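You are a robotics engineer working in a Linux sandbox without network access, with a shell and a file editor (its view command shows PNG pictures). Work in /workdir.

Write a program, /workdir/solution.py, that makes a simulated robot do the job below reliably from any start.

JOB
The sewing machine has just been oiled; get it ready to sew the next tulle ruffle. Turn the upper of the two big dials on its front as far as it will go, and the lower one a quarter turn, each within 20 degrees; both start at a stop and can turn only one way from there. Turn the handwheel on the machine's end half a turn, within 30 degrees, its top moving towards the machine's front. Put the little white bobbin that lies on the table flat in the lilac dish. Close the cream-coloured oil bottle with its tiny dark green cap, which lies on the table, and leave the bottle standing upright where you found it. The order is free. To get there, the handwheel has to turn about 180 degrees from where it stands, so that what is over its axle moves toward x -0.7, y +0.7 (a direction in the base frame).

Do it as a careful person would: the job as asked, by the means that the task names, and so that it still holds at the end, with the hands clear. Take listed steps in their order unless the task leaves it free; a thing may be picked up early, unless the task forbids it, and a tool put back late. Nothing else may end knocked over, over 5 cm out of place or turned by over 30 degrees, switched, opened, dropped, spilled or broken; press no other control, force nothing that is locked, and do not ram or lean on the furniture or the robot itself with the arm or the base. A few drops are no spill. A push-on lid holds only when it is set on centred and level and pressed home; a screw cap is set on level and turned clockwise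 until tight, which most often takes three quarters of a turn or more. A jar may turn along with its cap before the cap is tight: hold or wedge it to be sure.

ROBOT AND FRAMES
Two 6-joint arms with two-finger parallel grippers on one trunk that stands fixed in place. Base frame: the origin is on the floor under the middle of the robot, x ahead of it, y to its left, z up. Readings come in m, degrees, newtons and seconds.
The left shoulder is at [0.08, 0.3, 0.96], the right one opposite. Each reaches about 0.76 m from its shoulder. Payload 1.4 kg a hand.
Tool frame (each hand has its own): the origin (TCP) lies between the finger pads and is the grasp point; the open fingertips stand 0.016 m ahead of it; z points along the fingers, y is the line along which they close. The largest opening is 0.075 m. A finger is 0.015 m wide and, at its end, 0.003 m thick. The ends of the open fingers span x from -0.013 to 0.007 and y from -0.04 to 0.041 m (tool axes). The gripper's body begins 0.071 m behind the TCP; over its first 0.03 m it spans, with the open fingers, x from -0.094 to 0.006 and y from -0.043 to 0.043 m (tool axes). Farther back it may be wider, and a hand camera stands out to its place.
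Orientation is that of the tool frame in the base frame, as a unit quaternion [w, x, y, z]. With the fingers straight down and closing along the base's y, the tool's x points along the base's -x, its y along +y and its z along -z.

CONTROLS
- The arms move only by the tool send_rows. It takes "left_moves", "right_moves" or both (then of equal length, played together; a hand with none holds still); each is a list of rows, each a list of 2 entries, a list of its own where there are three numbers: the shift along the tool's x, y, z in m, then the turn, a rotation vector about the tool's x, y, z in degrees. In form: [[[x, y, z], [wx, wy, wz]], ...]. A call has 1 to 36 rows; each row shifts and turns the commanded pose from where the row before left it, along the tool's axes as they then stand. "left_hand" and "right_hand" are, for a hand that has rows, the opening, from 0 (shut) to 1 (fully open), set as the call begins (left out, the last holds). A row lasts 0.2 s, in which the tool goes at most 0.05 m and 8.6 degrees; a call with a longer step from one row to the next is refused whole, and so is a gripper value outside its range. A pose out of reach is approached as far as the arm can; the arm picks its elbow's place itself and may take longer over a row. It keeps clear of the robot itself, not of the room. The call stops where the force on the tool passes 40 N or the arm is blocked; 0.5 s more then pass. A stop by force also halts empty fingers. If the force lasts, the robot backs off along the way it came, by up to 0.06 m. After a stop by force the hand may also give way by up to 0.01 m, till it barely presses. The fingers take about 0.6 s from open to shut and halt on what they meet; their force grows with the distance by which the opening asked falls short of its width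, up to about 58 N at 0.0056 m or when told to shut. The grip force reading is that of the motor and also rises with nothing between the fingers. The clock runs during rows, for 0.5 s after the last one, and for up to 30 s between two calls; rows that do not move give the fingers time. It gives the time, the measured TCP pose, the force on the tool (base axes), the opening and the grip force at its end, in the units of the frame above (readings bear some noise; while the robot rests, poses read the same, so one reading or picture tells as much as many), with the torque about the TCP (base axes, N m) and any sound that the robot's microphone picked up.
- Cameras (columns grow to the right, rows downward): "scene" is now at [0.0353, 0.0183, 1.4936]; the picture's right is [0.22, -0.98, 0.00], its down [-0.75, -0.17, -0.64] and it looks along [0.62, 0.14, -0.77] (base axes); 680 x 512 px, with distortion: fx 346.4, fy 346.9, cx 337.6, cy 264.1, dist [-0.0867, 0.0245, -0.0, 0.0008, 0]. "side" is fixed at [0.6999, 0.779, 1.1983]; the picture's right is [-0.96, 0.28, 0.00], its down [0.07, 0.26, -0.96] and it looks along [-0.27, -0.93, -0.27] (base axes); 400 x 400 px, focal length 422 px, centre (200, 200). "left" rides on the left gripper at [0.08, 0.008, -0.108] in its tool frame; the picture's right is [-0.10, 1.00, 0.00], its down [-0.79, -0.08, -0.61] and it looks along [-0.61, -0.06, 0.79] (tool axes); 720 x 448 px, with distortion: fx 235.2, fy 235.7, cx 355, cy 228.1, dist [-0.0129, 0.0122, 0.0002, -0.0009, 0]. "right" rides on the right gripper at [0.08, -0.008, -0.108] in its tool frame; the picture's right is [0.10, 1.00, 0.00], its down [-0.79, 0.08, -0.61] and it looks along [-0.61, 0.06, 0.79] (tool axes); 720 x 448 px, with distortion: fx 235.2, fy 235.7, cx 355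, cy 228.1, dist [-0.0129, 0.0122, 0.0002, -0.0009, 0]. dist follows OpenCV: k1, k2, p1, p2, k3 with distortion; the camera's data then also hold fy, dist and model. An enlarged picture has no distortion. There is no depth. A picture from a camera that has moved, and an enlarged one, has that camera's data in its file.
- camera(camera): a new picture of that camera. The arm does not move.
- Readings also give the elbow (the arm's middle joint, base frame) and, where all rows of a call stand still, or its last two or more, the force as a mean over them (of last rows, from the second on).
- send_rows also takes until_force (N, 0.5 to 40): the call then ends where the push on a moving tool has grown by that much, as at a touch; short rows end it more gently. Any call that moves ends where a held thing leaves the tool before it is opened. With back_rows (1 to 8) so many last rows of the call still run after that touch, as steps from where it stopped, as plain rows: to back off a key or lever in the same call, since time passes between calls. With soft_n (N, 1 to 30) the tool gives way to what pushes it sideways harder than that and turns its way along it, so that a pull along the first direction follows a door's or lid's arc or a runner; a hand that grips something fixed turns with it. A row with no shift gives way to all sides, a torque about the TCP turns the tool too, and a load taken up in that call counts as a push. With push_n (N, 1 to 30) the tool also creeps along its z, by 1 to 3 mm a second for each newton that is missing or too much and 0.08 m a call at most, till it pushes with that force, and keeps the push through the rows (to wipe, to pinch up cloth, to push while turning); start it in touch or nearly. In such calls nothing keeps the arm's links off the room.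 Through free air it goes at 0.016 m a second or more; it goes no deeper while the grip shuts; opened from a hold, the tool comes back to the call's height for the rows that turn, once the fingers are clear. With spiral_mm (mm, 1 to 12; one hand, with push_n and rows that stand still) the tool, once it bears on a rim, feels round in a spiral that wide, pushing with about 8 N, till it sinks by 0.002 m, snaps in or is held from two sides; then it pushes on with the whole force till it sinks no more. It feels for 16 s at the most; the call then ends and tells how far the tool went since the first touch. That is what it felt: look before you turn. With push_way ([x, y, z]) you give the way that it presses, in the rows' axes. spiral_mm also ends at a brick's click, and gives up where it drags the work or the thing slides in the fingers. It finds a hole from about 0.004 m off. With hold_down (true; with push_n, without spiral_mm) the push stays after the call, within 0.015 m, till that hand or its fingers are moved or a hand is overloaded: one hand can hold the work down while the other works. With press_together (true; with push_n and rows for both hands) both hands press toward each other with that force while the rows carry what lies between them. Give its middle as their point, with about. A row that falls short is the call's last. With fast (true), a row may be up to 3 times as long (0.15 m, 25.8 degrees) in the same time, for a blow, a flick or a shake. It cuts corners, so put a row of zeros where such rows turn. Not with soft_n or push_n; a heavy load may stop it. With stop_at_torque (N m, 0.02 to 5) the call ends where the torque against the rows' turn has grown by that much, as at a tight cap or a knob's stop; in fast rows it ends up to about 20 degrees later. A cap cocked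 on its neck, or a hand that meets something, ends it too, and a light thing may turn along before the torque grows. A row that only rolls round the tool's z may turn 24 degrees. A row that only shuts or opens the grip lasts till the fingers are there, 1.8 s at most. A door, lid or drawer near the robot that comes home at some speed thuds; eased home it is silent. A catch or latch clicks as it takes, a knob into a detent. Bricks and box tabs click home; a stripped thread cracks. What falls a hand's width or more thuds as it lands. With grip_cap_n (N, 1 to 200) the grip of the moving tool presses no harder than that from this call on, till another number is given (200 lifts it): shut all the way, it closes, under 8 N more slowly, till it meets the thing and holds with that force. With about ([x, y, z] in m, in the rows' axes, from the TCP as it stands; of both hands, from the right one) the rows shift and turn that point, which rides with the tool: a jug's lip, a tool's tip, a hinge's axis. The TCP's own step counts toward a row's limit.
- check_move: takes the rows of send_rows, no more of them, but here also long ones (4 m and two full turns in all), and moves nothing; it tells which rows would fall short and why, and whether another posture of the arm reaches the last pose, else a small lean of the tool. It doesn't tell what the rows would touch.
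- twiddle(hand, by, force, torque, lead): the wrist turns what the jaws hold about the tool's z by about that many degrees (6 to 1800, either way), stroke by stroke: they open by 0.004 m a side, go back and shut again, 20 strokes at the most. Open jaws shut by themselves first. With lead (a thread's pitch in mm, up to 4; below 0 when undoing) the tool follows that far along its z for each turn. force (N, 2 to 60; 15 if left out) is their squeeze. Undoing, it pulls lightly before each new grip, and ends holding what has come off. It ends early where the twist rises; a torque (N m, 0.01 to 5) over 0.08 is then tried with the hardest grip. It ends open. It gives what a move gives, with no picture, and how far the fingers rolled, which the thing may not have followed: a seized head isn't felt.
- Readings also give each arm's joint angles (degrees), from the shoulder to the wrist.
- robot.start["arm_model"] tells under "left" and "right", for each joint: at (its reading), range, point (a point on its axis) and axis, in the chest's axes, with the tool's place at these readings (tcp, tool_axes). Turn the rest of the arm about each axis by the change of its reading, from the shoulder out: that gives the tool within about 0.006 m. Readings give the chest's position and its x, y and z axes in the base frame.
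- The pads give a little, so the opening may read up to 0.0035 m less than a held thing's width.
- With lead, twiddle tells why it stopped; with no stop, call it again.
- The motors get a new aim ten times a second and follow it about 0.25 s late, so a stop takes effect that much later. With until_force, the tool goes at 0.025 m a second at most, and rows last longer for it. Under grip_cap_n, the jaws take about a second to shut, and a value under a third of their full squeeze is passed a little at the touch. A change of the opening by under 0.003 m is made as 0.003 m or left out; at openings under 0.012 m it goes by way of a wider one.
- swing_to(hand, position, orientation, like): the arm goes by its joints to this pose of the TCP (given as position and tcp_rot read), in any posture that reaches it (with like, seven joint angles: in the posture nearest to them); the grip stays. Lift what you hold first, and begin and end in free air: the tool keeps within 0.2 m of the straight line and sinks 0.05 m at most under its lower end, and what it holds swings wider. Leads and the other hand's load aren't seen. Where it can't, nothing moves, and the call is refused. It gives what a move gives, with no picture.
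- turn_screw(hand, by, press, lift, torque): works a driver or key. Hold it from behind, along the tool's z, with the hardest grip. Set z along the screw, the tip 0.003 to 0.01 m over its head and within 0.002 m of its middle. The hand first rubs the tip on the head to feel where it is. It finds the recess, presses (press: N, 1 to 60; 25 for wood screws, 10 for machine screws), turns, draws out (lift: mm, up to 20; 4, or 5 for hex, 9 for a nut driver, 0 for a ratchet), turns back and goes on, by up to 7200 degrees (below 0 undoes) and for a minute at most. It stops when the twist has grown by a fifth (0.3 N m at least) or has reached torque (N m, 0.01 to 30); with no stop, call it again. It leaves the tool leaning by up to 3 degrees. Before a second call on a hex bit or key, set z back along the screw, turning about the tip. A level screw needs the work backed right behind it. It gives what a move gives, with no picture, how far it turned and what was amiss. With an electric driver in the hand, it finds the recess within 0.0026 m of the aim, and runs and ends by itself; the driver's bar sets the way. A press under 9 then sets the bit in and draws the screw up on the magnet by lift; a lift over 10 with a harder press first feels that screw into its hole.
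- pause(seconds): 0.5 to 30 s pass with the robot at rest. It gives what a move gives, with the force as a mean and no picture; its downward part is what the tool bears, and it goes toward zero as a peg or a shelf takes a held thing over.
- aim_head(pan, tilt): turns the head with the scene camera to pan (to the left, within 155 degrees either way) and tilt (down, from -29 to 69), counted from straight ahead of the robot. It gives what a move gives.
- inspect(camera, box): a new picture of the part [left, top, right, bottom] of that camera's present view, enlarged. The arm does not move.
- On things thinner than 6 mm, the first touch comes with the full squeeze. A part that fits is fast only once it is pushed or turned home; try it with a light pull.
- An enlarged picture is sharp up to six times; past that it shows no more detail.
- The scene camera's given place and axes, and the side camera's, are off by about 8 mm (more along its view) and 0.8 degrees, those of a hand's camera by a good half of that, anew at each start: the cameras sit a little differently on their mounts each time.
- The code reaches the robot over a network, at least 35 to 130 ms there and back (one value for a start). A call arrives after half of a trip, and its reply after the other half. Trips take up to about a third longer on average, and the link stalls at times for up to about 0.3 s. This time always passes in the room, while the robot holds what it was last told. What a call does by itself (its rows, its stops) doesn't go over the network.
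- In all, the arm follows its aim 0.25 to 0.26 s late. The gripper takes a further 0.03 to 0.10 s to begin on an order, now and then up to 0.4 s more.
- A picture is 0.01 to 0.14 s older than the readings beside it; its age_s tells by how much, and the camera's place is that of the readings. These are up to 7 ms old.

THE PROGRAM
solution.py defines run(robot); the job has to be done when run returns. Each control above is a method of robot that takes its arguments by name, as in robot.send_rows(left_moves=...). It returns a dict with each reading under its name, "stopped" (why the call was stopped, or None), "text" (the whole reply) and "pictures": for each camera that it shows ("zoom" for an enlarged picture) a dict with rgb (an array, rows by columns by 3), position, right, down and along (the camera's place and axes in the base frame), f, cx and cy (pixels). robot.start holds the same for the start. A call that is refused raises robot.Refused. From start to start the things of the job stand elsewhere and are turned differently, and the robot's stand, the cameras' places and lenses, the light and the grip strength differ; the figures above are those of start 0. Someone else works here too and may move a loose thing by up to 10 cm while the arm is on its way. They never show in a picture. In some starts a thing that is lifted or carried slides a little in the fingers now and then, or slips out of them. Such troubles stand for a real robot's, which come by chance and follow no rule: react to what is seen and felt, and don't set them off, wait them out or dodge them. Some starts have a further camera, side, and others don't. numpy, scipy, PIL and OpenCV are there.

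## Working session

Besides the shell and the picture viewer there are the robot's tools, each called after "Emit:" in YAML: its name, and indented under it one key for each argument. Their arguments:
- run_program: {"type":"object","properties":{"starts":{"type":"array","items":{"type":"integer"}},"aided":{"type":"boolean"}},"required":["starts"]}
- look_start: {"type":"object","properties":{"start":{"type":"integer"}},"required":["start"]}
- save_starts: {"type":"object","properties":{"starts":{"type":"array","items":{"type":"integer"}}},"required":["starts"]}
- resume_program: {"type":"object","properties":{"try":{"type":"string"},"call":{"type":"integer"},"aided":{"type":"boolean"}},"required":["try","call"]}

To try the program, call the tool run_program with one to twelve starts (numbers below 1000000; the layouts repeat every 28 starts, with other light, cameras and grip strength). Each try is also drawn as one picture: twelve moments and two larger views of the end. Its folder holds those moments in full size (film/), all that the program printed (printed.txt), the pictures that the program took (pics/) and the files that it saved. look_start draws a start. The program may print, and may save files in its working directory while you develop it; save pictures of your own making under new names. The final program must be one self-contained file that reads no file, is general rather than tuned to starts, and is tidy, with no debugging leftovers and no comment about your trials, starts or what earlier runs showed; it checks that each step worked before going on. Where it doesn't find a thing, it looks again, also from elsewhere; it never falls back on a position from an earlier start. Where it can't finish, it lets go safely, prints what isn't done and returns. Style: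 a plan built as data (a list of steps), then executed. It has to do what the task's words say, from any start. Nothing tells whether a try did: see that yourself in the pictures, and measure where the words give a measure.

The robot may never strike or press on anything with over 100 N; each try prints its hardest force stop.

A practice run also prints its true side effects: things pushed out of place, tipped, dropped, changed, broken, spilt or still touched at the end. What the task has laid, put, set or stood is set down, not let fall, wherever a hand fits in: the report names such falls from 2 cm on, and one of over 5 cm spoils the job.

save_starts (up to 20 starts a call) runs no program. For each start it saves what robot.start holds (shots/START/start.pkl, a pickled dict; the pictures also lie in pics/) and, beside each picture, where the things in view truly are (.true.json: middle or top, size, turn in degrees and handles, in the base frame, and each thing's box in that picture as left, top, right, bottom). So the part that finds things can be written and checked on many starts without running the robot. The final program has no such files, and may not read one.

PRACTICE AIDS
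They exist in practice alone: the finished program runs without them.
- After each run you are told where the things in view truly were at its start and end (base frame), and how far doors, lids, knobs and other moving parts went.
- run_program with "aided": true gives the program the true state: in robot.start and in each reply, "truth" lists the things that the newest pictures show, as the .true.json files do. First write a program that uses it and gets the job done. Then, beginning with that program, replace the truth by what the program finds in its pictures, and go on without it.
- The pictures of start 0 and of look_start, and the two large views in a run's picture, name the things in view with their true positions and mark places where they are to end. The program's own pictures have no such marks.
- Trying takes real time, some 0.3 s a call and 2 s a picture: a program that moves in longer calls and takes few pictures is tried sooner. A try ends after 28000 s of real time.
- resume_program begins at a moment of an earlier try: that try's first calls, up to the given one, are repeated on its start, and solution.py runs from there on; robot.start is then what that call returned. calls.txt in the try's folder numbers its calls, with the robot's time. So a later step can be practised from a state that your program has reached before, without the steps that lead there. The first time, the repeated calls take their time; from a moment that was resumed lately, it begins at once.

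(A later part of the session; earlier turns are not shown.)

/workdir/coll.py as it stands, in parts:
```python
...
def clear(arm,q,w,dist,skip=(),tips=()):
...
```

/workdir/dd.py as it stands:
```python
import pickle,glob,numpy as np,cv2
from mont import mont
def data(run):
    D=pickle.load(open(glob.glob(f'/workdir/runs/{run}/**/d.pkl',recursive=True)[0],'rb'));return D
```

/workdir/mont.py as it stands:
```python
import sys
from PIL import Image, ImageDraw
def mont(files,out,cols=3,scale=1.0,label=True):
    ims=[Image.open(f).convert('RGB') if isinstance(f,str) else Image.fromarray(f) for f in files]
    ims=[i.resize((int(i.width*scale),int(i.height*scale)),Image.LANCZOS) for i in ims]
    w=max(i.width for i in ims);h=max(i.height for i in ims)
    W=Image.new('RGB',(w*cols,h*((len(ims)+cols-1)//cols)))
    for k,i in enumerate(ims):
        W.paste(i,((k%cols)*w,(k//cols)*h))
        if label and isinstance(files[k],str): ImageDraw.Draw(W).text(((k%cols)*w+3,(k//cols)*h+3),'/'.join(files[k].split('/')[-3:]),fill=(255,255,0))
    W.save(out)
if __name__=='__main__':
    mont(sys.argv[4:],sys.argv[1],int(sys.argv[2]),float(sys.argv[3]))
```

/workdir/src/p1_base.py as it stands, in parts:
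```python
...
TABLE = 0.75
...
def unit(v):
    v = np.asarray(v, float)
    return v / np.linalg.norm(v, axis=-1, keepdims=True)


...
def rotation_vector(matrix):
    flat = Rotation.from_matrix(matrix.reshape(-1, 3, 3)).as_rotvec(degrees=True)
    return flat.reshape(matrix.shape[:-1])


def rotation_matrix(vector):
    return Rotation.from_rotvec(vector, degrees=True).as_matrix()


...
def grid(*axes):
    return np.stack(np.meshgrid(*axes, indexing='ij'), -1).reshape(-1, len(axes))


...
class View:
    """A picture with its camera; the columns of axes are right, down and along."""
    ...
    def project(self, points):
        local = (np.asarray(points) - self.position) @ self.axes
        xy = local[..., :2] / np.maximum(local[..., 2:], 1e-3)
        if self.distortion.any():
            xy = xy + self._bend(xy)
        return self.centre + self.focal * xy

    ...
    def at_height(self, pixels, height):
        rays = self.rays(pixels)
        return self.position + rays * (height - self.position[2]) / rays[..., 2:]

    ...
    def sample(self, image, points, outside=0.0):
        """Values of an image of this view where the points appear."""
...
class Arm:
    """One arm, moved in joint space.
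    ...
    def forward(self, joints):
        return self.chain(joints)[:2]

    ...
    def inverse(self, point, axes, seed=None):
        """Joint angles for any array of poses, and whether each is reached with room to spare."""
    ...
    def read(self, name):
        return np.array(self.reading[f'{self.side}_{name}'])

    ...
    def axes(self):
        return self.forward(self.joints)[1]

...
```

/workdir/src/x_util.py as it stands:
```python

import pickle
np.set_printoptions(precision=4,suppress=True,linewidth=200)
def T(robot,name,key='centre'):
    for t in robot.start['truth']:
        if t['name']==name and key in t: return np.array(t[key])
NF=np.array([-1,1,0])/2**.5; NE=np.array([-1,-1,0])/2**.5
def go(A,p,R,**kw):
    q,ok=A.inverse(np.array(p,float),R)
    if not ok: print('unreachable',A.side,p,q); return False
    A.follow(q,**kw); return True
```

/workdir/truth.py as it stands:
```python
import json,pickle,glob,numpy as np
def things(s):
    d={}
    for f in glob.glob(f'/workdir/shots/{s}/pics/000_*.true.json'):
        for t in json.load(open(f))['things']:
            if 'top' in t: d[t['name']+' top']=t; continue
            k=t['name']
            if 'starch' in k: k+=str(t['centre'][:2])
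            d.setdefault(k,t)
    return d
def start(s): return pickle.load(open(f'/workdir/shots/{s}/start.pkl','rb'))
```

View /workdir/pics/m1.png

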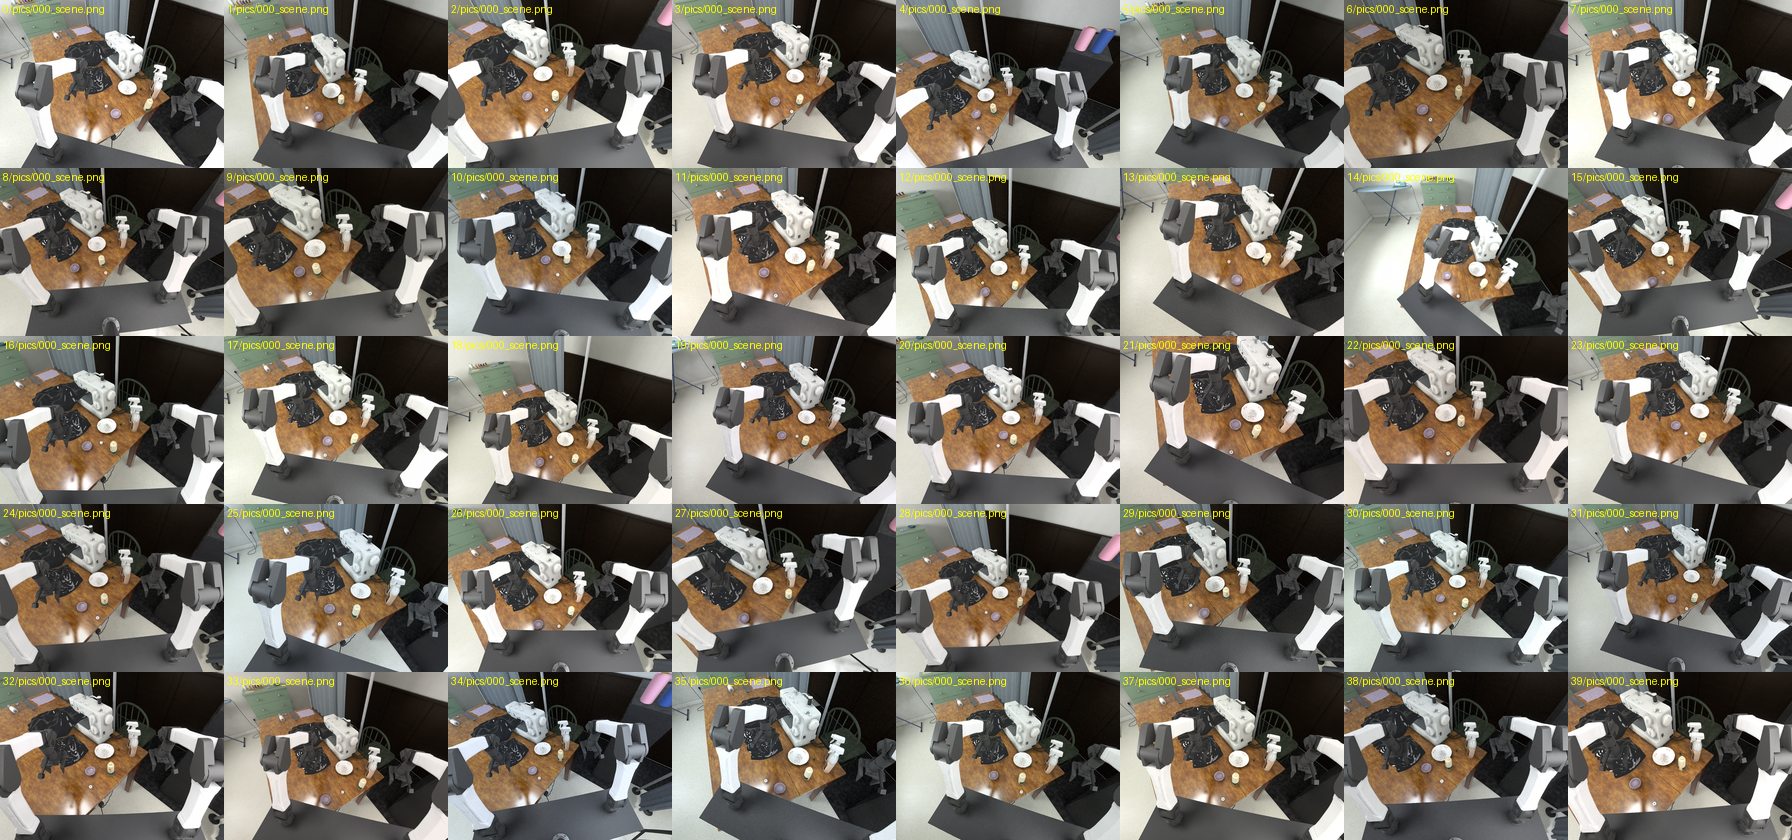

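Emit:
run_program:
  starts: [0,6,14,22,27,34]
  aided: true

```text
start 0: the program ran to its end; ended at 43 s after 33 calls; force stops 0; side effects: none; picture: runs/011_start0/film.png
truly, at the start (base frame, m): stitch length dial middle [0.772, 0.103, 0.971], turned to 0.0 degrees (shut 0.0, open 180.0); stitch pattern dial middle [0.77, 0.101, 0.873], turned to 0.0 degrees (shut 0.0, open 180.0); handwheel middle [0.769, -0.012, 0.964], turned to 0.0 degrees (shut 0.0, open 360.0); wound bobbin middle [0.441, 0.151, 0.756], turned -2.0 degrees; lilac dish top [0.396, 0.071, 0.754], turned -142.0 degrees; machine oil bottle middle [0.493, -0.135, 0.818], turned 40.0 degrees; starch spray bottle middle [0.627, -0.172, 0.865], turned 173.0 degrees; lilac dish middle [0.396, 0.071, 0.761], turned -142.0 degrees; starch spray trigger middle [0.63, -0.15, 0.94], turned to -0.0 degrees (shut 0.0, open 22.0); gathered tulle ruffle middle [0.681, 0.338, 0.78], its own corners [[0.586, 0.308, 0.751], [0.715, 0.427, 0.786], [0.722, 0.435, 0.812], [0.605, 0.328, 0.816]], 44% lying open; starch spray bottle middle [0.709, -0.169, 0.865], turned 177.0 degrees; starch spray trigger middle [0.71, -0.148, 0.94], turned to -0.0 degrees (shut 0.0, open 22.0); sewing machine plug middle [0.272, 0.06, 0.668], turned -45.0 degrees; oil bottle cap middle [0.665, -0.085, 0.757], turned -135.0 degrees; flowered saucer middle [0.639, 0.029, 0.764], turned -135.0 degrees; power switch middle [0.746, 0.027, 0.861], turned to 14.0 degrees (shut -14.0, open 14.0)
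truly, at the end (base frame, m): stitch length dial middle [0.772, 0.103, 0.971], turned to 0.0 degrees (shut 0.0, open 180.0); stitch pattern dial middle [0.77, 0.101, 0.873], turned to 0.0 degrees (shut 0.0, open 180.0); handwheel middle [0.769, -0.012, 0.964], turned to 0.0 degrees (shut 0.0, open 360.0); wound bobbin middle [0.441, 0.151, 0.756], turned -2.0 degrees; lilac dish top [0.396, 0.071, 0.754], turned -142.0 degrees; machine oil bottle middle [0.493, -0.135, 0.818], turned 40.0 degrees; starch spray trigger middle [0.63, -0.15, 0.94], turned to -0.0 degrees (shut 0.0, open 22.0); starch spray bottle middle [0.627, -0.172, 0.865], turned 173.0 degrees; starch spray trigger middle [0.71, -0.148, 0.94], turned to -0.0 degrees (shut 0.0, open 22.0); starch spray bottle middle [0.709, -0.169, 0.865], turned 177.0 degrees; tulle roll middle [0.615, -0.742, 1.22], turned -135.0 degrees
truly, parts that move: stitch length dial turns from 0 (shut) to 180 (open) degrees: 0 at the start, 0 to 0 on the way, 0 at the end; stitch pattern dial turns from 0 (shut) to 180 (open) degrees: 0 at the start, 0 to 0 on the way, 0 at the end; handwheel turns from 0 (shut) to 360 (open) degrees: 0 at the start, 0 to 0 on the way, 0 at the end; starch spray trigger turns from 0 (shut) to 22 (open) degrees: -0 at the start, -0 to -0 on the way, -0 at the end; starch spray trigger turns from 0 (shut) to 22 (open) degrees: -0 at the start, -0 to -0 on the way, -0 at the end; power switch turns from -14 (shut) to 14 (open) degrees: 14 at the start, 14 to 14 on the way, 14 at the end; bobbin winder slides from 0 (shut) to 8 (open) mm: 0 at the start, 0 to 0 on the way, 0 at the end; winder shaft turns from 0 (shut) to 360 (open) degrees: -0 at the start, -0 to -0 on the way, -0 at the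 end

start 6: the program ran to its end; ended at 43 s after 33 calls; force stops 0; side effects: none; picture: runs/011_start6/film.png
truly, at the start (base frame, m): stitch length dial middle [0.772, 0.103, 0.971], turned to 0.0 degrees (shut 0.0, open 180.0); stitch pattern dial middle [0.77, 0.101, 0.873], turned to 0.0 degrees (shut 0.0, open 180.0); handwheel middle [0.769, -0.012, 0.964], turned to 0.0 degrees (shut 0.0, open 360.0); wound bobbin middle [0.364, 0.083, 0.756], turned 170.0 degrees; lilac dish top [0.434, 0.129, 0.754], turned -44.0 degrees; machine oil bottle middle [0.507, -0.11, 0.818], turned 78.0 degrees; lilac dish middle [0.434, 0.129, 0.761], turned -44.0 degrees; starch spray bottle middle [0.627, -0.172, 0.865], turned 173.0 degrees; starch spray trigger middle [0.63, -0.15, 0.94], turned to -0.0 degrees (shut 0.0, open 22.0); gathered tulle ruffle middle [0.681, 0.338, 0.78], its own corners [[0.586, 0.308, 0.751], [0.715, 0.427, 0.786], [0.722, 0.435, 0.812], [0.605, 0.328, 0.816]], 44% lying open; starch spray bottle middle [0.709, -0.169, 0.865], turned 177.0 degrees; starch spray trigger middle [0.71, -0.148, 0.94], turned to -0.0 degrees (shut 0.0, open 22.0); sewing machine plug middle [0.272, 0.06, 0.668], turned -45.0 degrees; oil bottle cap middle [0.665, -0.085, 0.757], turned -135.0 degrees; flowered saucer middle [0.639, 0.029, 0.764], turned -135.0 degrees; power switch middle [0.746, 0.027, 0.861], turned to 14.0 degrees (shut -14.0, open 14.0)
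truly, at the end (base frame, m): stitch length dial middle [0.772, 0.103, 0.971], turned to 0.0 degrees (shut 0.0, open 180.0); stitch pattern dial middle [0.77, 0.101, 0.873], turned to 0.0 degrees (shut 0.0, open 180.0); handwheel middle [0.769, -0.012, 0.964], turned to 0.0 degrees (shut 0.0, open 360.0); wound bobbin middle [0.364, 0.083, 0.756], turned 170.0 degrees; lilac dish top [0.434, 0.129, 0.754], turned -44.0 degrees; machine oil bottle middle [0.507, -0.11, 0.818], turned 78.0 degrees; starch spray trigger middle [0.63, -0.15, 0.94], turned to -0.0 degrees (shut 0.0, open 22.0); starch spray bottle middle [0.627, -0.172, 0.865], turned 173.0 degrees; starch spray trigger middle [0.71, -0.148, 0.94], turned to -0.0 degrees (shut 0.0, open 22.0); starch spray bottle middle [0.709, -0.169, 0.865], turned 177.0 degrees; tulle roll middle [0.615, -0.742, 1.22], turned -135.0 degrees
truly, parts that move: stitch length dial turns from 0 (shut) to 180 (open) degrees: 0 at the start, 0 to 0 on the way, 0 at the end; stitch pattern dial turns from 0 (shut) to 180 (open) degrees: 0 at the start, 0 to 0 on the way, 0 at the end; handwheel turns from 0 (shut) to 360 (open) degrees: 0 at the start, 0 to 0 on the way, 0 at the end; starch spray trigger turns from 0 (shut) to 22 (open) degrees: -0 at the start, -0 to -0 on the way, -0 at the end; starch spray trigger turns from 0 (shut) to 22 (open) degrees: -0 at the start, -0 to -0 on the way, -0 at the end; power switch turns from -14 (shut) to 14 (open) degrees: 14 at the start, 14 to 14 on the way, 14 at the end; bobbin winder slides from 0 (shut) to 8 (open) mm: 0 at the start, 0 to 0 on the way, 0 at the end; winder shaft turns from 0 (shut) to 360 (open) degrees: -0 at the start, -0 to -0 on the way, -0 at the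 end

start 14: the program ran to its end; ended at 42 s after 33 calls; force stops 0; side effects: none; picture: runs/011_start14/film.png
truly, at the start (base frame, m): stitch length dial middle [0.631, 0.244, 0.971], turned to 0.0 degrees (shut 0.0, open 180.0); stitch pattern dial middle [0.628, 0.243, 0.873], turned to 0.0 degrees (shut 0.0, open 180.0); handwheel middle [0.628, 0.13, 0.964], turned to 0.0 degrees (shut 0.0, open 360.0); wound bobbin middle [0.214, 0.16, 0.756], turned -63.0 degrees; lilac dish top [0.286, 0.334, 0.754], turned -16.0 degrees; machine oil bottle middle [0.391, 0.059, 0.818], turned 109.0 degrees; lilac dish middle [0.286, 0.334, 0.761], turned -16.0 degrees; flowered saucer middle [0.498, 0.17, 0.764], turned -135.0 degrees; sewing pin middle [0.5, 0.154, 0.757], turned 5.0 degrees; sewing pin middle [0.496, 0.143, 0.757], turned 176.0 degrees; power switch middle [0.604, 0.169, 0.861], turned to 14.0 degrees (shut -14.0, open 14.0); gathered tulle ruffle middle [0.54, 0.479, 0.78], its own corners [[0.445, 0.45, 0.751], [0.574, 0.569, 0.786], [0.581, 0.576, 0.812], [0.464, 0.469, 0.816]], 44% lying open; starch spray bottle middle [0.486, -0.03, 0.865], turned 173.0 degrees; bobbin winder middle [0.64, 0.191, 1.029], slid to 0.0 (shut 0.0, open 0.008); oil bottle cap middle [0.523, 0.057, 0.757], turned -135.0 degrees; starch spray trigger middle [0.489, -0.009, 0.94], turned to -0.0 degrees (shut 0.0, open 22.0)
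truly, at the end (base frame, m): stitch length dial middle [0.631, 0.244, 0.971], turned to 0.0 degrees (shut 0.0, open 180.0); stitch pattern dial middle [0.628, 0.243, 0.873], turned to 0.0 degrees (shut 0.0, open 180.0); handwheel middle [0.628, 0.13, 0.964], turned to 0.0 degrees (shut 0.0, open 360.0); wound bobbin middle [0.214, 0.16, 0.756], turned -63.0 degrees; lilac dish top [0.286, 0.334, 0.754], turned -16.0 degrees; machine oil bottle middle [0.391, 0.059, 0.818], turned 109.0 degrees; tulle roll middle [0.474, -0.601, 1.22], turned -135.0 degrees; tulle roll middle [0.417, -0.7, 1.22], turned -135.0 degrees; gathered tulle ruffle middle [0.54, 0.479, 0.78], its own corners [[0.445, 0.45, 0.751], [0.574, 0.569, 0.786], [0.581, 0.576, 0.812], [0.464, 0.469, 0.816]], 44% lying open; lilac dish middle [0.286, 0.334, 0.761], turned -16.0 degrees; starch spray trigger middle [0.489, -0.009, 0.94], turned to -0.0 degrees (shut 0.0, open 22.0); starch spray bottle middle [0.486, -0.03, 0.865], turned 173.0 degrees; bobbin winder middle [0.64, 0.191, 1.029], slid to 0.0 (shut 0.0, open 0.008); starch spray trigger middle [0.569, -0.006, 0.94], turned to -0.0 degrees (shut 0.0, open 22.0); speed slider middle [0.732, 0.336, 0.959], slid to 0.022 (shut 0.022, open 0.044); winder shaft middle [0.649, 0.182, 1.03], turned to -0.0 degrees (shut 0.0, open 360.0)
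truly, parts that move: stitch length dial turns from 0 (shut) to 180 (open) degrees: 0 at the start, 0 to 0 on the way, 0 at the end; stitch pattern dial turns from 0 (shut) to 180 (open) degrees: 0 at the start, 0 to 0 on the way, 0 at the end; handwheel turns from 0 (shut) to 360 (open) degrees: 0 at the start, 0 to 0 on the way, 0 at the end; power switch turns from -14 (shut) to 14 (open) degrees: 14 at the start, 14 to 14 on the way, 14 at the end; bobbin winder slides from 0 (shut) to 8 (open) mm: 0 at the start, 0 to 0 on the way, 0 at the end; starch spray trigger turns from 0 (shut) to 22 (open) degrees: -0 at the start, -0 to -0 on the way, -0 at the end; winder shaft turns from 0 (shut) to 360 (open) degrees: -0 at the start, -0 to -0 on the way, -0 at the end; starch spray trigger turns from 0 (shut) to 22 (open) degrees: -0 at the start, -0 to -0 on the way, -0 at the end

start 22: the program ran to its end; ended at 42 s after 33 calls; force stops 0; side effects: none; picture: runs/011_start22/film.png
truly, at the start (base frame, m): stitch length dial middle [0.666, 0.138, 0.971], turned to 0.0 degrees (shut 0.0, open 180.0); stitch pattern dial middle [0.664, 0.137, 0.873], turned to 0.0 degrees (shut 0.0, open 180.0); handwheel middle [0.663, 0.024, 0.964], turned to 0.0 degrees (shut 0.0, open 360.0); wound bobbin middle [0.246, 0.042, 0.756], turned -166.0 degrees; lilac dish top [0.377, 0.168, 0.754], turned -101.0 degrees; machine oil bottle middle [0.435, -0.039, 0.818], turned -90.0 degrees; lilac dish middle [0.377, 0.168, 0.761], turned -101.0 degrees; starch spray bottle middle [0.521, -0.136, 0.865], turned 173.0 degrees; gathered tulle ruffle middle [0.575, 0.373, 0.78], its own corners [[0.48, 0.344, 0.751], [0.609, 0.463, 0.786],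 [0.616, 0.47, 0.812], [0.499, 0.363, 0.816]], 44% lying open; starch spray trigger middle [0.524, -0.115, 0.94], turned to -0.0 degrees (shut 0.0, open 22.0); starch spray bottle middle [0.603, -0.134, 0.865], turned 177.0 degrees; starch spray trigger middle [0.604, -0.112, 0.94], turned to -0.0 degrees (shut 0.0, open 22.0); flowered saucer middle [0.533, 0.064, 0.764], turned -135.0 degrees; oil bottle cap middle [0.559, -0.049, 0.757], turned -135.0 degrees; power switch middle [0.64, 0.063, 0.861], turned to 14.0 degrees (shut -14.0, open 14.0); bobbin winder middle [0.676, 0.085, 1.029], slid to 0.0 (shut 0.0, open 0.008)
truly, at the end (base frame, m): stitch length dial middle [0.666, 0.138, 0.971], turned to 0.0 degrees (shut 0.0, open 180.0); stitch pattern dial middle [0.664, 0.137, 0.873], turned to 0.0 degrees (shut 0.0, open 180.0); handwheel middle [0.663, 0.024, 0.964], turned to 0.0 degrees (shut 0.0, open 360.0); wound bobbin middle [0.246, 0.042, 0.756], turned -166.0 degrees; lilac dish top [0.377, 0.168, 0.754], turned -101.0 degrees; machine oil bottle middle [0.435, -0.039, 0.818], turned -90.0 degrees; starch spray trigger middle [0.524, -0.115, 0.94], turned to -0.0 degrees (shut 0.0, open 22.0); starch spray bottle middle [0.521, -0.136, 0.865], turned 173.0 degrees; starch spray trigger middle [0.604, -0.112, 0.94], turned to -0.0 degrees (shut 0.0, open 22.0); tulle roll middle [0.509, -0.707, 1.22], turned -135.0 degrees; starch spray bottle middle [0.603, -0.134, 0.865], turned 177.0 degrees; gathered tulle ruffle middle [0.575, 0.373, 0.78], its own corners [[0.48, 0.344, 0.751], [0.609, 0.463, 0.786], [0.616, 0.47, 0.812], [0.499, 0.363, 0.816]], 44% lying open
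truly, parts that move: stitch length dial turns from 0 (shut) to 180 (open) degrees: 0 at the start, 0 to 0 on the way, 0 at the end; stitch pattern dial turns from 0 (shut) to 180 (open) degrees: 0 at the start, 0 to 0 on the way, 0 at the end; handwheel turns from 0 (shut) to 360 (open) degrees: 0 at the start, 0 to 0 on the way, 0 at the end; starch spray trigger turns from 0 (shut) to 22 (open) degrees: -0 at the start, -0 to -0 on the way, -0 at the end; starch spray trigger turns from 0 (shut) to 22 (open) degrees: -0 at the start, -0 to -0 on the way, -0 at the end; power switch turns from -14 (shut) to 14 (open) degrees: 14 at the start, 14 to 14 on the way, 14 at the end; bobbin winder slides from 0 (shut) to 8 (open) mm: 0 at the start, 0 to 0 on the way, 0 at the end; winder shaft turns from 0 (shut) to 360 (open) degrees: -0 at the start, -0 to -0 on the way, -0 at the end

start 27: the program crashed; ended at 14 s after 10 calls; force stops 0; side effects: none; picture: runs/011_start27/film.png
truly, at the start (base frame, m): stitch length dial middle [0.596, 0.138, 0.971], turned to 0.0 degrees (shut 0.0, open 180.0); stitch pattern dial middle [0.593, 0.137, 0.873], turned to 0.0 degrees (shut 0.0, open 180.0); handwheel middle [0.592, 0.024, 0.964], turned to 0.0 degrees (shut 0.0, open 360.0); wound bobbin middle [0.18, 0.134, 0.756], turned -133.0 degrees; lilac dish top [0.242, 0.216, 0.754], turned 135.0 degrees; machine oil bottle middle [0.333, -0.104, 0.818], turned -96.0 degrees; starch spray bottle middle [0.451, -0.136, 0.865], turned 173.0 degrees; gathered tulle ruffle middle [0.504, 0.373, 0.78], its own corners [[0.41, 0.344, 0.751], [0.538, 0.463, 0.786], [0.546, 0.47, 0.812], [0.429, 0.363, 0.816]], 44% lying open; starch spray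 trigger middle [0.453, -0.115, 0.94], turned to -0.0 degrees (shut 0.0, open 22.0); starch spray bottle middle [0.532, -0.134, 0.865], turned 177.0 degrees; lilac dish middle [0.242, 0.216, 0.761], turned 135.0 degrees; starch spray trigger middle [0.534, -0.112, 0.94], turned to -0.0 degrees (shut 0.0, open 22.0); sewing pin middle [0.464, 0.081, 0.757], turned 152.0 degrees; sewing pin middle [0.448, 0.069, 0.757], turned -178.0 degrees; sewing pin middle [0.446, 0.065, 0.758], turned 38.0 degrees; sewing pin middle [0.468, 0.071, 0.758], turned -141.0 degrees
truly, at the end (base frame, m): stitch length dial middle [0.596, 0.138, 0.971], turned to 0.0 degrees (shut 0.0, open 180.0); stitch pattern dial middle [0.593, 0.137, 0.873], turned to 0.0 degrees (shut 0.0, open 180.0); handwheel middle [0.592, 0.024, 0.964], turned to 0.0 degrees (shut 0.0, open 360.0); wound bobbin middle [0.18, 0.134, 0.756], turned -133.0 degrees; lilac dish top [0.242, 0.216, 0.754], turned 135.0 degrees; machine oil bottle middle [0.333, -0.104, 0.818], turned -96.0 degrees; starch spray trigger middle [0.453, -0.115, 0.94], turned to -0.0 degrees (shut 0.0, open 22.0); starch spray trigger middle [0.534, -0.112, 0.94], turned to -0.0 degrees (shut 0.0, open 22.0); starch spray bottle middle [0.451, -0.136, 0.865], turned 173.0 degrees; starch spray bottle middle [0.532, -0.134, 0.865], turned 177.0 degrees; tulle roll middle [0.438, -0.707, 1.22], turned -135.0 degrees; gathered tulle ruffle middle [0.504, 0.373, 0.78], its own corners [[0.41, 0.344, 0.751], [0.538, 0.463, 0.786], [0.546, 0.47, 0.812], [0.429, 0.363, 0.816]], 44% lying open
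truly, parts that move: stitch length dial turns from 0 (shut) to 180 (open) degrees: 0 at the start, 0 to 0 on the way, 0 at the end; stitch pattern dial turns from 0 (shut) to 180 (open) degrees: 0 at the start, 0 to 0 on the way, 0 at the end; handwheel turns from 0 (shut) to 360 (open) degrees: 0 at the start, 0 to 0 on the way, 0 at the end; starch spray trigger turns from 0 (shut) to 22 (open) degrees: -0 at the start, -0 to -0 on the way, -0 at the end; starch spray trigger turns from 0 (shut) to 22 (open) degrees: -0 at the start, -0 to -0 on the way, -0 at the end; bobbin winder slides from 0 (shut) to 8 (open) mm: 0 at the start, 0 to 0 on the way, 0 at the end; speed slider slides from 22 (shut) to 44 (open) mm: 22 at the start, 22 to 22 on the way, 22 at the end; power switch turns from -14 (shut) to 14 (open) degrees: 14 at the start, 14 to 14 on the way, 14 at the end
Traceback (most recent call last):
  File "solution.py", line 371, in run
    for k,p,s in(('mach',W(-.03,.05,.92),.24),('table',np.array([.36,.12,.75]),.5),('capz',cap+[0,-.03,.06],.3),('oilz',oil,.22),('bobz',bob,.2)):
                                                                                           ~~~^~~~~~~~~~~~~
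TypeError: unsupported operand type(s) for +: 'NoneType' and 'list'

start 34: the program ran to its end; ended at 42 s after 33 calls; force stops 0; side effects: none; picture: runs/011_start34/film.png
truly, at the start (base frame, m): stitch length dial middle [0.772, 0.103, 0.971], turned to 0.0 degrees (shut 0.0, open 180.0); stitch pattern dial middle [0.77, 0.101, 0.873], turned to 0.0 degrees (shut 0.0, open 180.0); handwheel middle [0.769, -0.012, 0.964], turned to 0.0 degrees (shut 0.0, open 360.0); wound bobbin middle [0.364, 0.083, 0.756], turned 170.0 degrees; lilac dish top [0.434, 0.129, 0.754], turned -44.0 degrees; machine oil bottle middle [0.507, -0.11, 0.818], turned 78.0 degrees; lilac dish middle [0.434, 0.129, 0.761], turned -44.0 degrees; starch spray bottle middle [0.627, -0.172, 0.865], turned 173.0 degrees; starch spray trigger middle [0.63, -0.15, 0.94], turned to -0.0 degrees (shut 0.0, open 22.0); gathered tulle ruffle middle [0.681, 0.338, 0.78], its own corners [[0.586, 0.308, 0.751], [0.715, 0.427, 0.786], [0.722, 0.435, 0.812], [0.605, 0.328, 0.816]], 44% lying open; starch spray bottle middle [0.709, -0.169, 0.865], turned 177.0 degrees; sewing machine plug middle [0.272, 0.06, 0.668], turned -45.0 degrees; starch spray trigger middle [0.71, -0.148, 0.94], turned to -0.0 degrees (shut 0.0, open 22.0); oil bottle cap middle [0.665, -0.085, 0.757], turned -135.0 degrees; flowered saucer middle [0.639, 0.029, 0.764], turned -135.0 degrees; power switch middle [0.746, 0.027, 0.861], turned to 14.0 degrees (shut -14.0, open 14.0)
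truly, at the end (base frame, m): stitch length dial middle [0.772, 0.103, 0.971], turned to 0.0 degrees (shut 0.0, open 180.0); stitch pattern dial middle [0.77, 0.101, 0.873], turned to 0.0 degrees (shut 0.0, open 180.0); handwheel middle [0.769, -0.012, 0.964], turned to 0.0 degrees (shut 0.0, open 360.0); wound bobbin middle [0.364, 0.083, 0.756], turned 170.0 degrees; lilac dish top [0.434, 0.129, 0.754], turned -44.0 degrees; machine oil bottle middle [0.507, -0.11, 0.818], turned 78.0 degrees; starch spray trigger middle [0.63, -0.15, 0.94], turned to -0.0 degrees (shut 0.0, open 22.0); starch spray bottle middle [0.627, -0.172, 0.865], turned 173.0 degrees; starch spray trigger middle [0.71, -0.148, 0.94], turned to -0.0 degrees (shut 0.0, open 22.0); starch spray bottle middle [0.709, -0.169, 0.865], turned 177.0 degrees; tulle roll middle [0.615, -0.742, 1.22], turned -135.0 degrees
truly, parts that move: stitch length dial turns from 0 (shut) to 180 (open) degrees: 0 at the start, 0 to 0 on the way, 0 at the end; stitch pattern dial turns from 0 (shut) to 180 (open) degrees: 0 at the start, 0 to 0 on the way, 0 at the end; handwheel turns from 0 (shut) to 360 (open) degrees: 0 at the start, 0 to 0 on the way, 0 at the end; starch spray trigger turns from 0 (shut) to 22 (open) degrees: -0 at the start, -0 to -0 on the way, -0 at the end; starch spray trigger turns from 0 (shut) to 22 (open) degrees: -0 at the start, -0 to -0 on the way, -0 at the end; power switch turns from -14 (shut) to 14 (open) degrees: 14 at the start, 14 to 14 on the way, 14 at the end; bobbin winder slides from 0 (shut) to 8 (open) mm: 0 at the start, 0 to 0 on the way, 0 at the end; winder shaft turns from 0 (shut) to 360 (open) degrees: -0 at the start, -0 to -0 on the way, -0 at the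 end
```

```bash
cd /workdir; cat > src/p2_see.py <<'E'


# ---------------------------------------------------------------- calibration

def blur(image, sigma):
    return cv2.GaussianBlur(np.asarray(image, np.float32), (0, 0), sigma)


def fingertip_error(view, point, axes, width):
    """How far the hand camera sits from its given place, from the outlines of the open fingers."""
    corner, pitch = np.array([0.006, 0.0, 0.016]), 1e-4
    camera = (view.position - point) @ axes
    sight = unit((corner - camera) * [1, 0, 1])
    upward = np.array([sight[2], 0, -sight[0]])
    across, along = np.arange(-0.012, 0.012, pitch), np.arange(0.01, -0.014, -pitch)
    found = []
    for sign in (-1, 1):
        outward = np.array([0, sign, 0])
        patch = corner + (width / 2 + across[None, :, None]) * outward + along[:, None, None] * upward
        grey = view.sample(view.rgb.mean(2), point + patch @ axes.T, 255)
        finger, backdrop = np.percentile(grey[-40:], 15), np.percentile(grey[:40], 30)
        labels, count = ndimage.label(grey < (finger + backdrop) / 2)
        if backdrop < 1.5 * finger or not count:
            return None
        outline = labels == np.bincount(labels.ravel())[1:].argmax() + 1
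        top = outline.any(1).argmax()
        if not 0 < top < len(along) - 20:
            return None
        inner = outline[top + 10:top + 20].argmax(1).mean()
        found.append(corner + (width / 2 + across[0] + inner * pitch) * outward + along[top] * upward)
    span = found[1] - found[0]
    error = corner - camera - (np.mean(found, 0) - camera) * width / np.linalg.norm(span)
    return error if abs(span @ upward) < 0.003 and np.linalg.norm(error) < 0.015 else None


def wood_grain(view, points):
    """The table's grain as seen from above, with even contrast, and where it is visible."""
    colour = view.sample(view.rgb, points) + 4
    red, green, blue = np.moveaxis(blur(colour, 1), -1, 0)
    wood = ndimage.binary_erosion((red > 1.3 * blue) & (red > 1.1 * green) & (red > 25), iterations=2)
    level = np.log(colour[..., 0] + colour[..., 1])

    def mean(image, sigma):
        return blur(image * wood, sigma) / (blur(wood, sigma) + 1e-3)

    detail = mean(level, 1) - mean(level, 5)
    return (wood * detail / np.sqrt(mean(detail ** 2, 8) + 1e-5)).astype(np.float32), wood


def register(view, reference):
    """Correct a hand view's camera so that it sees the table's grain where the reference does."""
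    xs, ys, half = np.arange(0.08, 0.85, 0.0015), np.arange(-0.3, 0.5, 0.0015), 18
    points = grid(xs, ys, [TABLE]).reshape(len(xs), len(ys), 3)
    known, known_wood = wood_grain(reference, points)
    fitted = view
    for reach, slack in ((32, 6.0), (8, 1.5), (4, 1.0)):
        seen, seen_wood = wood_grain(fitted, points)
        padded = np.pad(known, reach)
        pixels, places = [], []
        for i, j in grid(np.arange(half, len(xs) - half, 14), np.arange(half, len(ys) - half, 14)):
            patch = np.s_[i - half:i + half + 1, j - half:j + half + 1]
            if seen_wood[patch].mean() < 0.6 or known_wood[patch].mean() < 0.3:
                continue
            around = padded[i - half:i + half + 2 * reach + 1, j - half:j + half + 2 * reach + 1]
            match = cv2.matchTemplate(around, seen[patch], cv2.TM_CCORR_NORMED)
            a, b = np.unravel_index(match.argmax(), match.shape)
            if match[a, b] > 0.5 and 0 < min(a, b) and max(a, b) < 2 * reach:
                lines = np.array([match[a - 1:a + 2, b], match[a, b - 1:b + 2]])
                peak = [a, b] + (lines[:, 2] - lines[:, 0]) / (2 * lines @ [-1, 2, -1] + 1e-9)
                pixels.append(fitted.project(points[i, j]))
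                places.append(points[i, j] + np.r_[peak - reach, 0] * 0.0015)
        if len(places) < 12:
            return None

        def misses(x):
            moved = view.moved(x[:3] / 1000, rotation_matrix(x[3:]))
            return 1000 * (moved.at_height(pixels, TABLE) - places)[:, :2]

        x = np.r_[1000 * (fitted.position - view.position), rotation_vector(fitted.axes @ view.axes.T)]
        for scale in (3 * slack, slack):
            x = least_squares(lambda x: np.r_[misses(x).ravel(), x[:3] / 15, x[3:] / 4], x,
                              loss='cauchy', f_scale=scale).x
        fitted = view.moved(x[:3] / 1000, rotation_matrix(x[3:]))
    agreeing = np.linalg.norm(misses(x), axis=1) < 1.5
    DEBUG.append((len(agreeing), int(agreeing.sum()), x.round(1)))
    return fitted if agreeing.sum() >= 15 and agreeing.mean() > 0.6 else None
E
cat > off.py <<'E'
import glob
DEBUG=[]
for f in sorted(glob.glob('/workdir/src/p[1-3]*.py'))+['/workdir/src/x_util.py']: exec(open(f).read())
from dd import *
import truth,time,types
def V(D,k): return View(**D[k]['view'])
def fake(s): return types.SimpleNamespace(start=truth.start(s))
RUNS=[('011_start%d'%s,s) for s in(0,6,14,22,34)]
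E
cat > t7.py <<'E'
from off import *
for run,s in RUNS:
    D=data(run);ref=V(D,'table');print(run)
    for side in('left','right'):
        A=Arm(fake(s),side);d=D['tips'+side];me=fingertip_error(V(D,'tips'+side),*A.forward(d['q']),d['w']);print(' ',side,'mount',None if me is None else (me*1000).round(1))
        for k in D:
            if k[:-1]!=side or k=='left3': continue
            v=V(D,k);p,R=A.forward(D[k]['q']);v=v.moved(R@me,np.eye(3));t=time.time();DEBUG.clear();f=register(v,ref)
            if f is None: print('   ',k,'none',DEBUG);continue
            dR=f.axes@v.axes.T;pt=f.position+dR@(p-v.position);q,_=A.inverse(pt,dR@R,D[k]['q'])
            print('   ',k,DEBUG[0][:2],'tcp',((pt-p)*1000).round(1),'rot',rotation_vector(dR).round(1),'dq',(q-D[k]['q']).round(1),'q',D[k]['q'].round(),round(time.time()-t,1))
E
python3 t7.py
```

```text
011_start0
  left mount [-3.3  0.5  3.7]
    left0 (358, 326) tcp [-4.2 -2.1  8.2] rot [-1.  -1.4 -1.3] dq [ 0.5 -2.   0.1  0.2 -0.6 -0.7] q [20.  2. 97. 76. 92. 20.] 0.6
    left1 (234, 210) tcp [-0.9 -2.1  9.4] rot [-0.2 -1.3 -1.6] dq [ 0.4 -1.4 -0.2  0.4 -0.1 -1.2] q [ 16.  18.  90.  58.  87. -14.] 0.5
    left2 (284, 271) tcp [-0.6  0.9  8.1] rot [-0.3 -1.6 -1.1] dq [ 0.  -2.   0.2  0.1  0.1 -1.1] q [ 16.   4. 107.  64.  91. -34.] 0.5
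  right mount [-1.8 -2.7  1.4]
    right0 (353, 334) tcp [ -4.2 -12.1   0.8] rot [-1.3  1.  -3. ] dq [-0.6 -1.1  1.2  1.5  1.   2.2] q [45. 26. 68. 66. 90.  0.] 0.5
    right1 (340, 326) tcp [-6.6 -9.   1.5] rot [-0.9  0.8 -2.6] dq [-0.2 -1.3  1.6  1.4  0.9  2.3] q [ 41.  33.  52.  77. 100.  29.] 0.5
    right2 (326, 292) tcp [ -5.8 -13.6  -0.7] rot [-1.1  1.2 -2.7] dq [-0.5 -1.3  1.1  2.   0.9  2. ] q [ 49.   5.  93.  52.  92. -27.] 0.5
    right3 (411, 366) tcp [-10.7  -9.9  -0.8] rot [-0.6  1.1 -2.3] dq [ 0.3 -1.8  1.   2.3  1.2  2.3] q [ 42. -12. 103.  54.  97.  10.] 0.6
011_start6
  left mount NoneTraceback (most recent call last):
  File "/workdir/t7.py", line 8, in <module>
    v=V(D,k);p,R=A.forward(D[k]['q']);v=v.moved(R@me,np.eye(3));t=time.time();DEBUG.clear();f=register(v,ref)
                                                ~^~~
ValueError: matmul: Input operand 1 does not have enough dimensions (has 0, gufunc core with signature (n?,k),(k,m?)->(n?,m?) requires 1)
```

```bash
cd /workdir; sed -i 's/^        for k in D:/        if me is None: me=np.zeros(3)\n        for k in D:/' t7.py; python3 t7.py | tail -n +11; python3 -c "
from off import *
mont([data(r)[k]['view']['rgb'] for k in('tipsleft','tipsright') for r,s in RUNS],'pics/m1.png',5,.5)"
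```

```text
011_start6
  left mount None
    left0 (340, 314) tcp [ 1.2 16.3 -3.3] rot [ 0.8 -0.2 -1.2] dq [-2.6 -0.9  1.6 -0.8  0.5 -3.8] q [20.  2. 97. 76. 92. 21.] 0.5
    left1 (222, 195) tcp [ 2.8 17.  -2.5] rot [ 0.9  0.3 -1.4] dq [-2.3  0.2  0.2  0.3 -0.1 -3.8] q [ 16.  18.  90.  58.  86. -14.] 0.4
    left2 (276, 249) tcp [ 3.1 19.2 -1.6] rot [ 0.6  0.4 -1.2] dq [-3.4 -0.   0.5 -0.   0.1 -4.6] q [ 16.   4. 107.  64.  91. -34.] 0.5
  right mount [ 0.5 -5.7  3. ]
    right0 (397, 346) tcp [4.7 8.5 0.2] rot [ 0.6  1.9 -3.4] dq [-0.2  3.5 -5.4  2.8 -0.6  3.6] q [45. 26. 68. 66. 90.  0.] 0.6
    right1 (351, 295) tcp [ 3.6 12.1  0. ] rot [ 1.2  1.2 -3. ] dq [ 0.3  4.6 -7.8  3.9 -0.7  3.8] q [ 41.  34.  51.  78. 100.  29.] 0.5
    right2 (332, 291) tcp [ 3.5  7.4 -1.4] rot [ 0.7  2.2 -3.1] dq [-0.2  2.9 -3.4  1.6 -0.5  3.5] q [ 49.   5.  93.  52.  92. -26.] 0.5
    right3 (412, 344) tcp [ 1.3 10.7 -0.9] rot [ 1.6  1.9 -2.3] dq [ 0.5  2.2 -1.9  0.4 -0.4  3.8] q [ 42. -11. 103.  54.  97.  10.] 0.6
011_start14
  left mount None
    left0 (208, 181) tcp [ 6.2 15.1 -3.3] rot [ 2.1  0.6 -3.2] dq [-1.9  1.3 -0.6  0.3  1.4 -5.2] q [20.  2. 98. 75. 92. 20.] 0.5
    left1 (140, 124) tcp [ 7.4  9.6 -2.1] rot [ 2.6  1.  -3.2] dq [-0.7  2.7 -3.2  2.4  1.3 -4.3] q [ 16.  18.  90.  58.  86. -14.] 0.4
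    left2 (167, 155) tcp [11.5 10.7 -0.9] rot [ 2.   1.1 -3.2] dq [-1.4  2.9 -2.6  1.2  1.3 -4.7] q [ 16.   4. 107.  64.  91. -34.] 0.4
  right mount [ 0.3 -1.6 -3.4]
    right0 (213, 195) tcp [-7.7 18.6 -0.1] rot [ 3.4 -2.3 -6.2] dq [ 2.6 -2.3  4.1 -5.6  2.7  8.5] q [45. 26. 69. 66. 90. -0.] 0.4
    right1 (168, 144) tcp [-7.3 18.6 -0.6] rot [ 3.8 -3.1 -5.9] dq [ 2.5 -3.8  6.9 -6.4  2.1  8.3] q [ 40.  34.  50.  78. 100.  29.] 0.4
    right2 (177, 166) tcp [-10.8  18.5   1.7] rot [ 4.1 -1.5 -6. ] dq [ 3.7 -1.3  2.2 -4.5  3.8  9.1] q [ 49.   6.  93.  52.  92. -27.] 0.4
    right3 (62, 40) tcp [-16.2  29.5   6.9] rot [ 3.  -2.8 -5.1] dq [ 8.5 -0.3  0.  -1.7  8.  11.3] q [ 42. -12. 103.  54.  97.  10.] 0.5
011_start22
  left mount [ 0.9  2.  -4. ]
    left0 (283, 255) tcp [-3.8 -2.   1.3] rot [ 0.  -2.  -1.8] dq [ 1.3 -2.3  1.8 -1.5  0.7 -0.6] q [20.  2. 97. 76. 92. 20.] 0.5
    left1 (150, 124) tcp [-4.  -2.6  2.6] rot [ 0.1 -2.2 -2. ] dq [ 0.9 -2.7  3.1 -2.5  0.3 -1.3] q [ 16.  18.  89.  58.  86. -14.] 0.4
    left2 (170, 147) tcp [-3.6 -2.9  2.1] rot [-0.6 -2.1 -1.8] dq [ 0.9 -2.8  2.4 -1.7 -0.  -0.9] q [ 16.   4. 107.  64.  91. -33.] 0.4
  right mount [-0.7 -2.6 -3.6]
    right0 (296, 254) tcp [-1.6  1.   5.5] rot [-0.3 -2.4  1. ] dq [ 1.  -1.5  1.3 -1.2  1.7 -0.7] q [45. 26. 68. 66. 90. -0.] 0.5
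    right1 (237, 197) tcp [-3.   3.   5.5] rot [-0.6 -2.   1.4] dq [ 1.2 -1.3  1.  -1.   1.7 -0.7] q [ 41.  34.  51.  78. 100.  29.] 0.5
    right2 (226, 191) tcp [-2.4  1.7  7.1] rot [-0.3 -2.3  0.8] dq [ 1.3 -1.2  0.3 -0.4  2.  -0.5] q [ 49.   6.  93.  52.  92. -26.] 0.5
    right3 (323, 290) tcp [-5.7  1.6  7.5] rot [-0.5 -2.5  1. ] dq [ 2.3 -1.7  0.3 -0.   2.5 -0.1] q [ 42. -12. 103.  54.  97.  10.] 0.6
011_start34
  left mount None
    left0 (338, 308) tcp [ 4.8 -1.4  0.7] rot [ 0.1 -0.  -1.7] dq [ 0.1  1.2 -1.4  0.2 -0.1 -1.6] q [20.  2. 97. 76. 92. 20.] 0.6
    left1 (217, 192) tcp [ 5.8 -5.5 -1. ] rot [ 0.2  0.  -1.7] dq [ 0.7  1.7 -2.1  0.5 -0.  -1.1] q [ 15.  18.  90.  58.  86. -14.] 0.4
    left2 (274, 238) tcp [ 5.7 -4.7 -1. ] rot [-0.3  0.5 -1.6] dq [ 0.4  1.6 -1.6  0.3 -0.5 -1.1] q [ 17.   4. 107.  64.  92. -33.] 0.5
  right mount [ 2.3 -0.7 -6.7]
    right0 (378, 345) tcp [ -1.3 -14.9   3.1] rot [ 0.6  1.9 -3.5] dq [-2.  -1.8  1.7  1.  -1.1  2. ] q [45. 26. 68. 66. 90.  0.] 0.6
    right1 (347, 317) tcp [ -1.1 -10.2   3.4] rot [ 0.8  1.2 -3. ] dq [-1.4 -1.2  1.   1.  -0.9  2. ] q [ 41.  33.  52.  77. 100.  29.] 0.5
    right2 (332, 297) tcp [ -1.5 -16.9   0.4] rot [ 1.   2.6 -2.8] dq [-2.7 -1.7  1.2  1.6 -2.1  1.4] q [ 49.   6.  93.  52.  92. -27.] 0.5
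    right3 (417, 387) tcp [ -4.2 -12.6   2.3] rot [ 1.5  1.8 -2.3] dq [-2.6 -1.8  0.6  1.7 -2.1  1.1] q [ 42. -12. 103.  54.  97.  10.] 0.6
```

View /workdir/pics/m1.png

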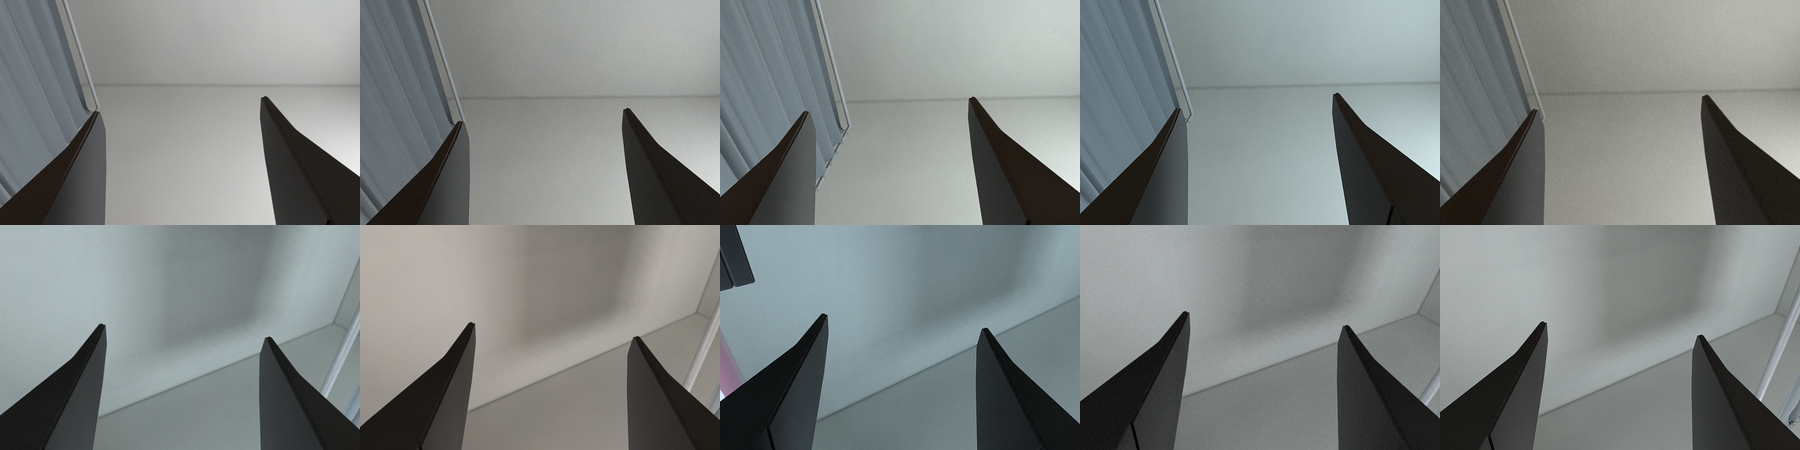

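```bash
cd /workdir; python3 -c "
from off import *
mont([data(r)[k]['view']['rgb'] for k in('table','capz','oilz') for r,s in RUNS],'pics/m1.png',5,.58)"
```

```text
(no output)
```

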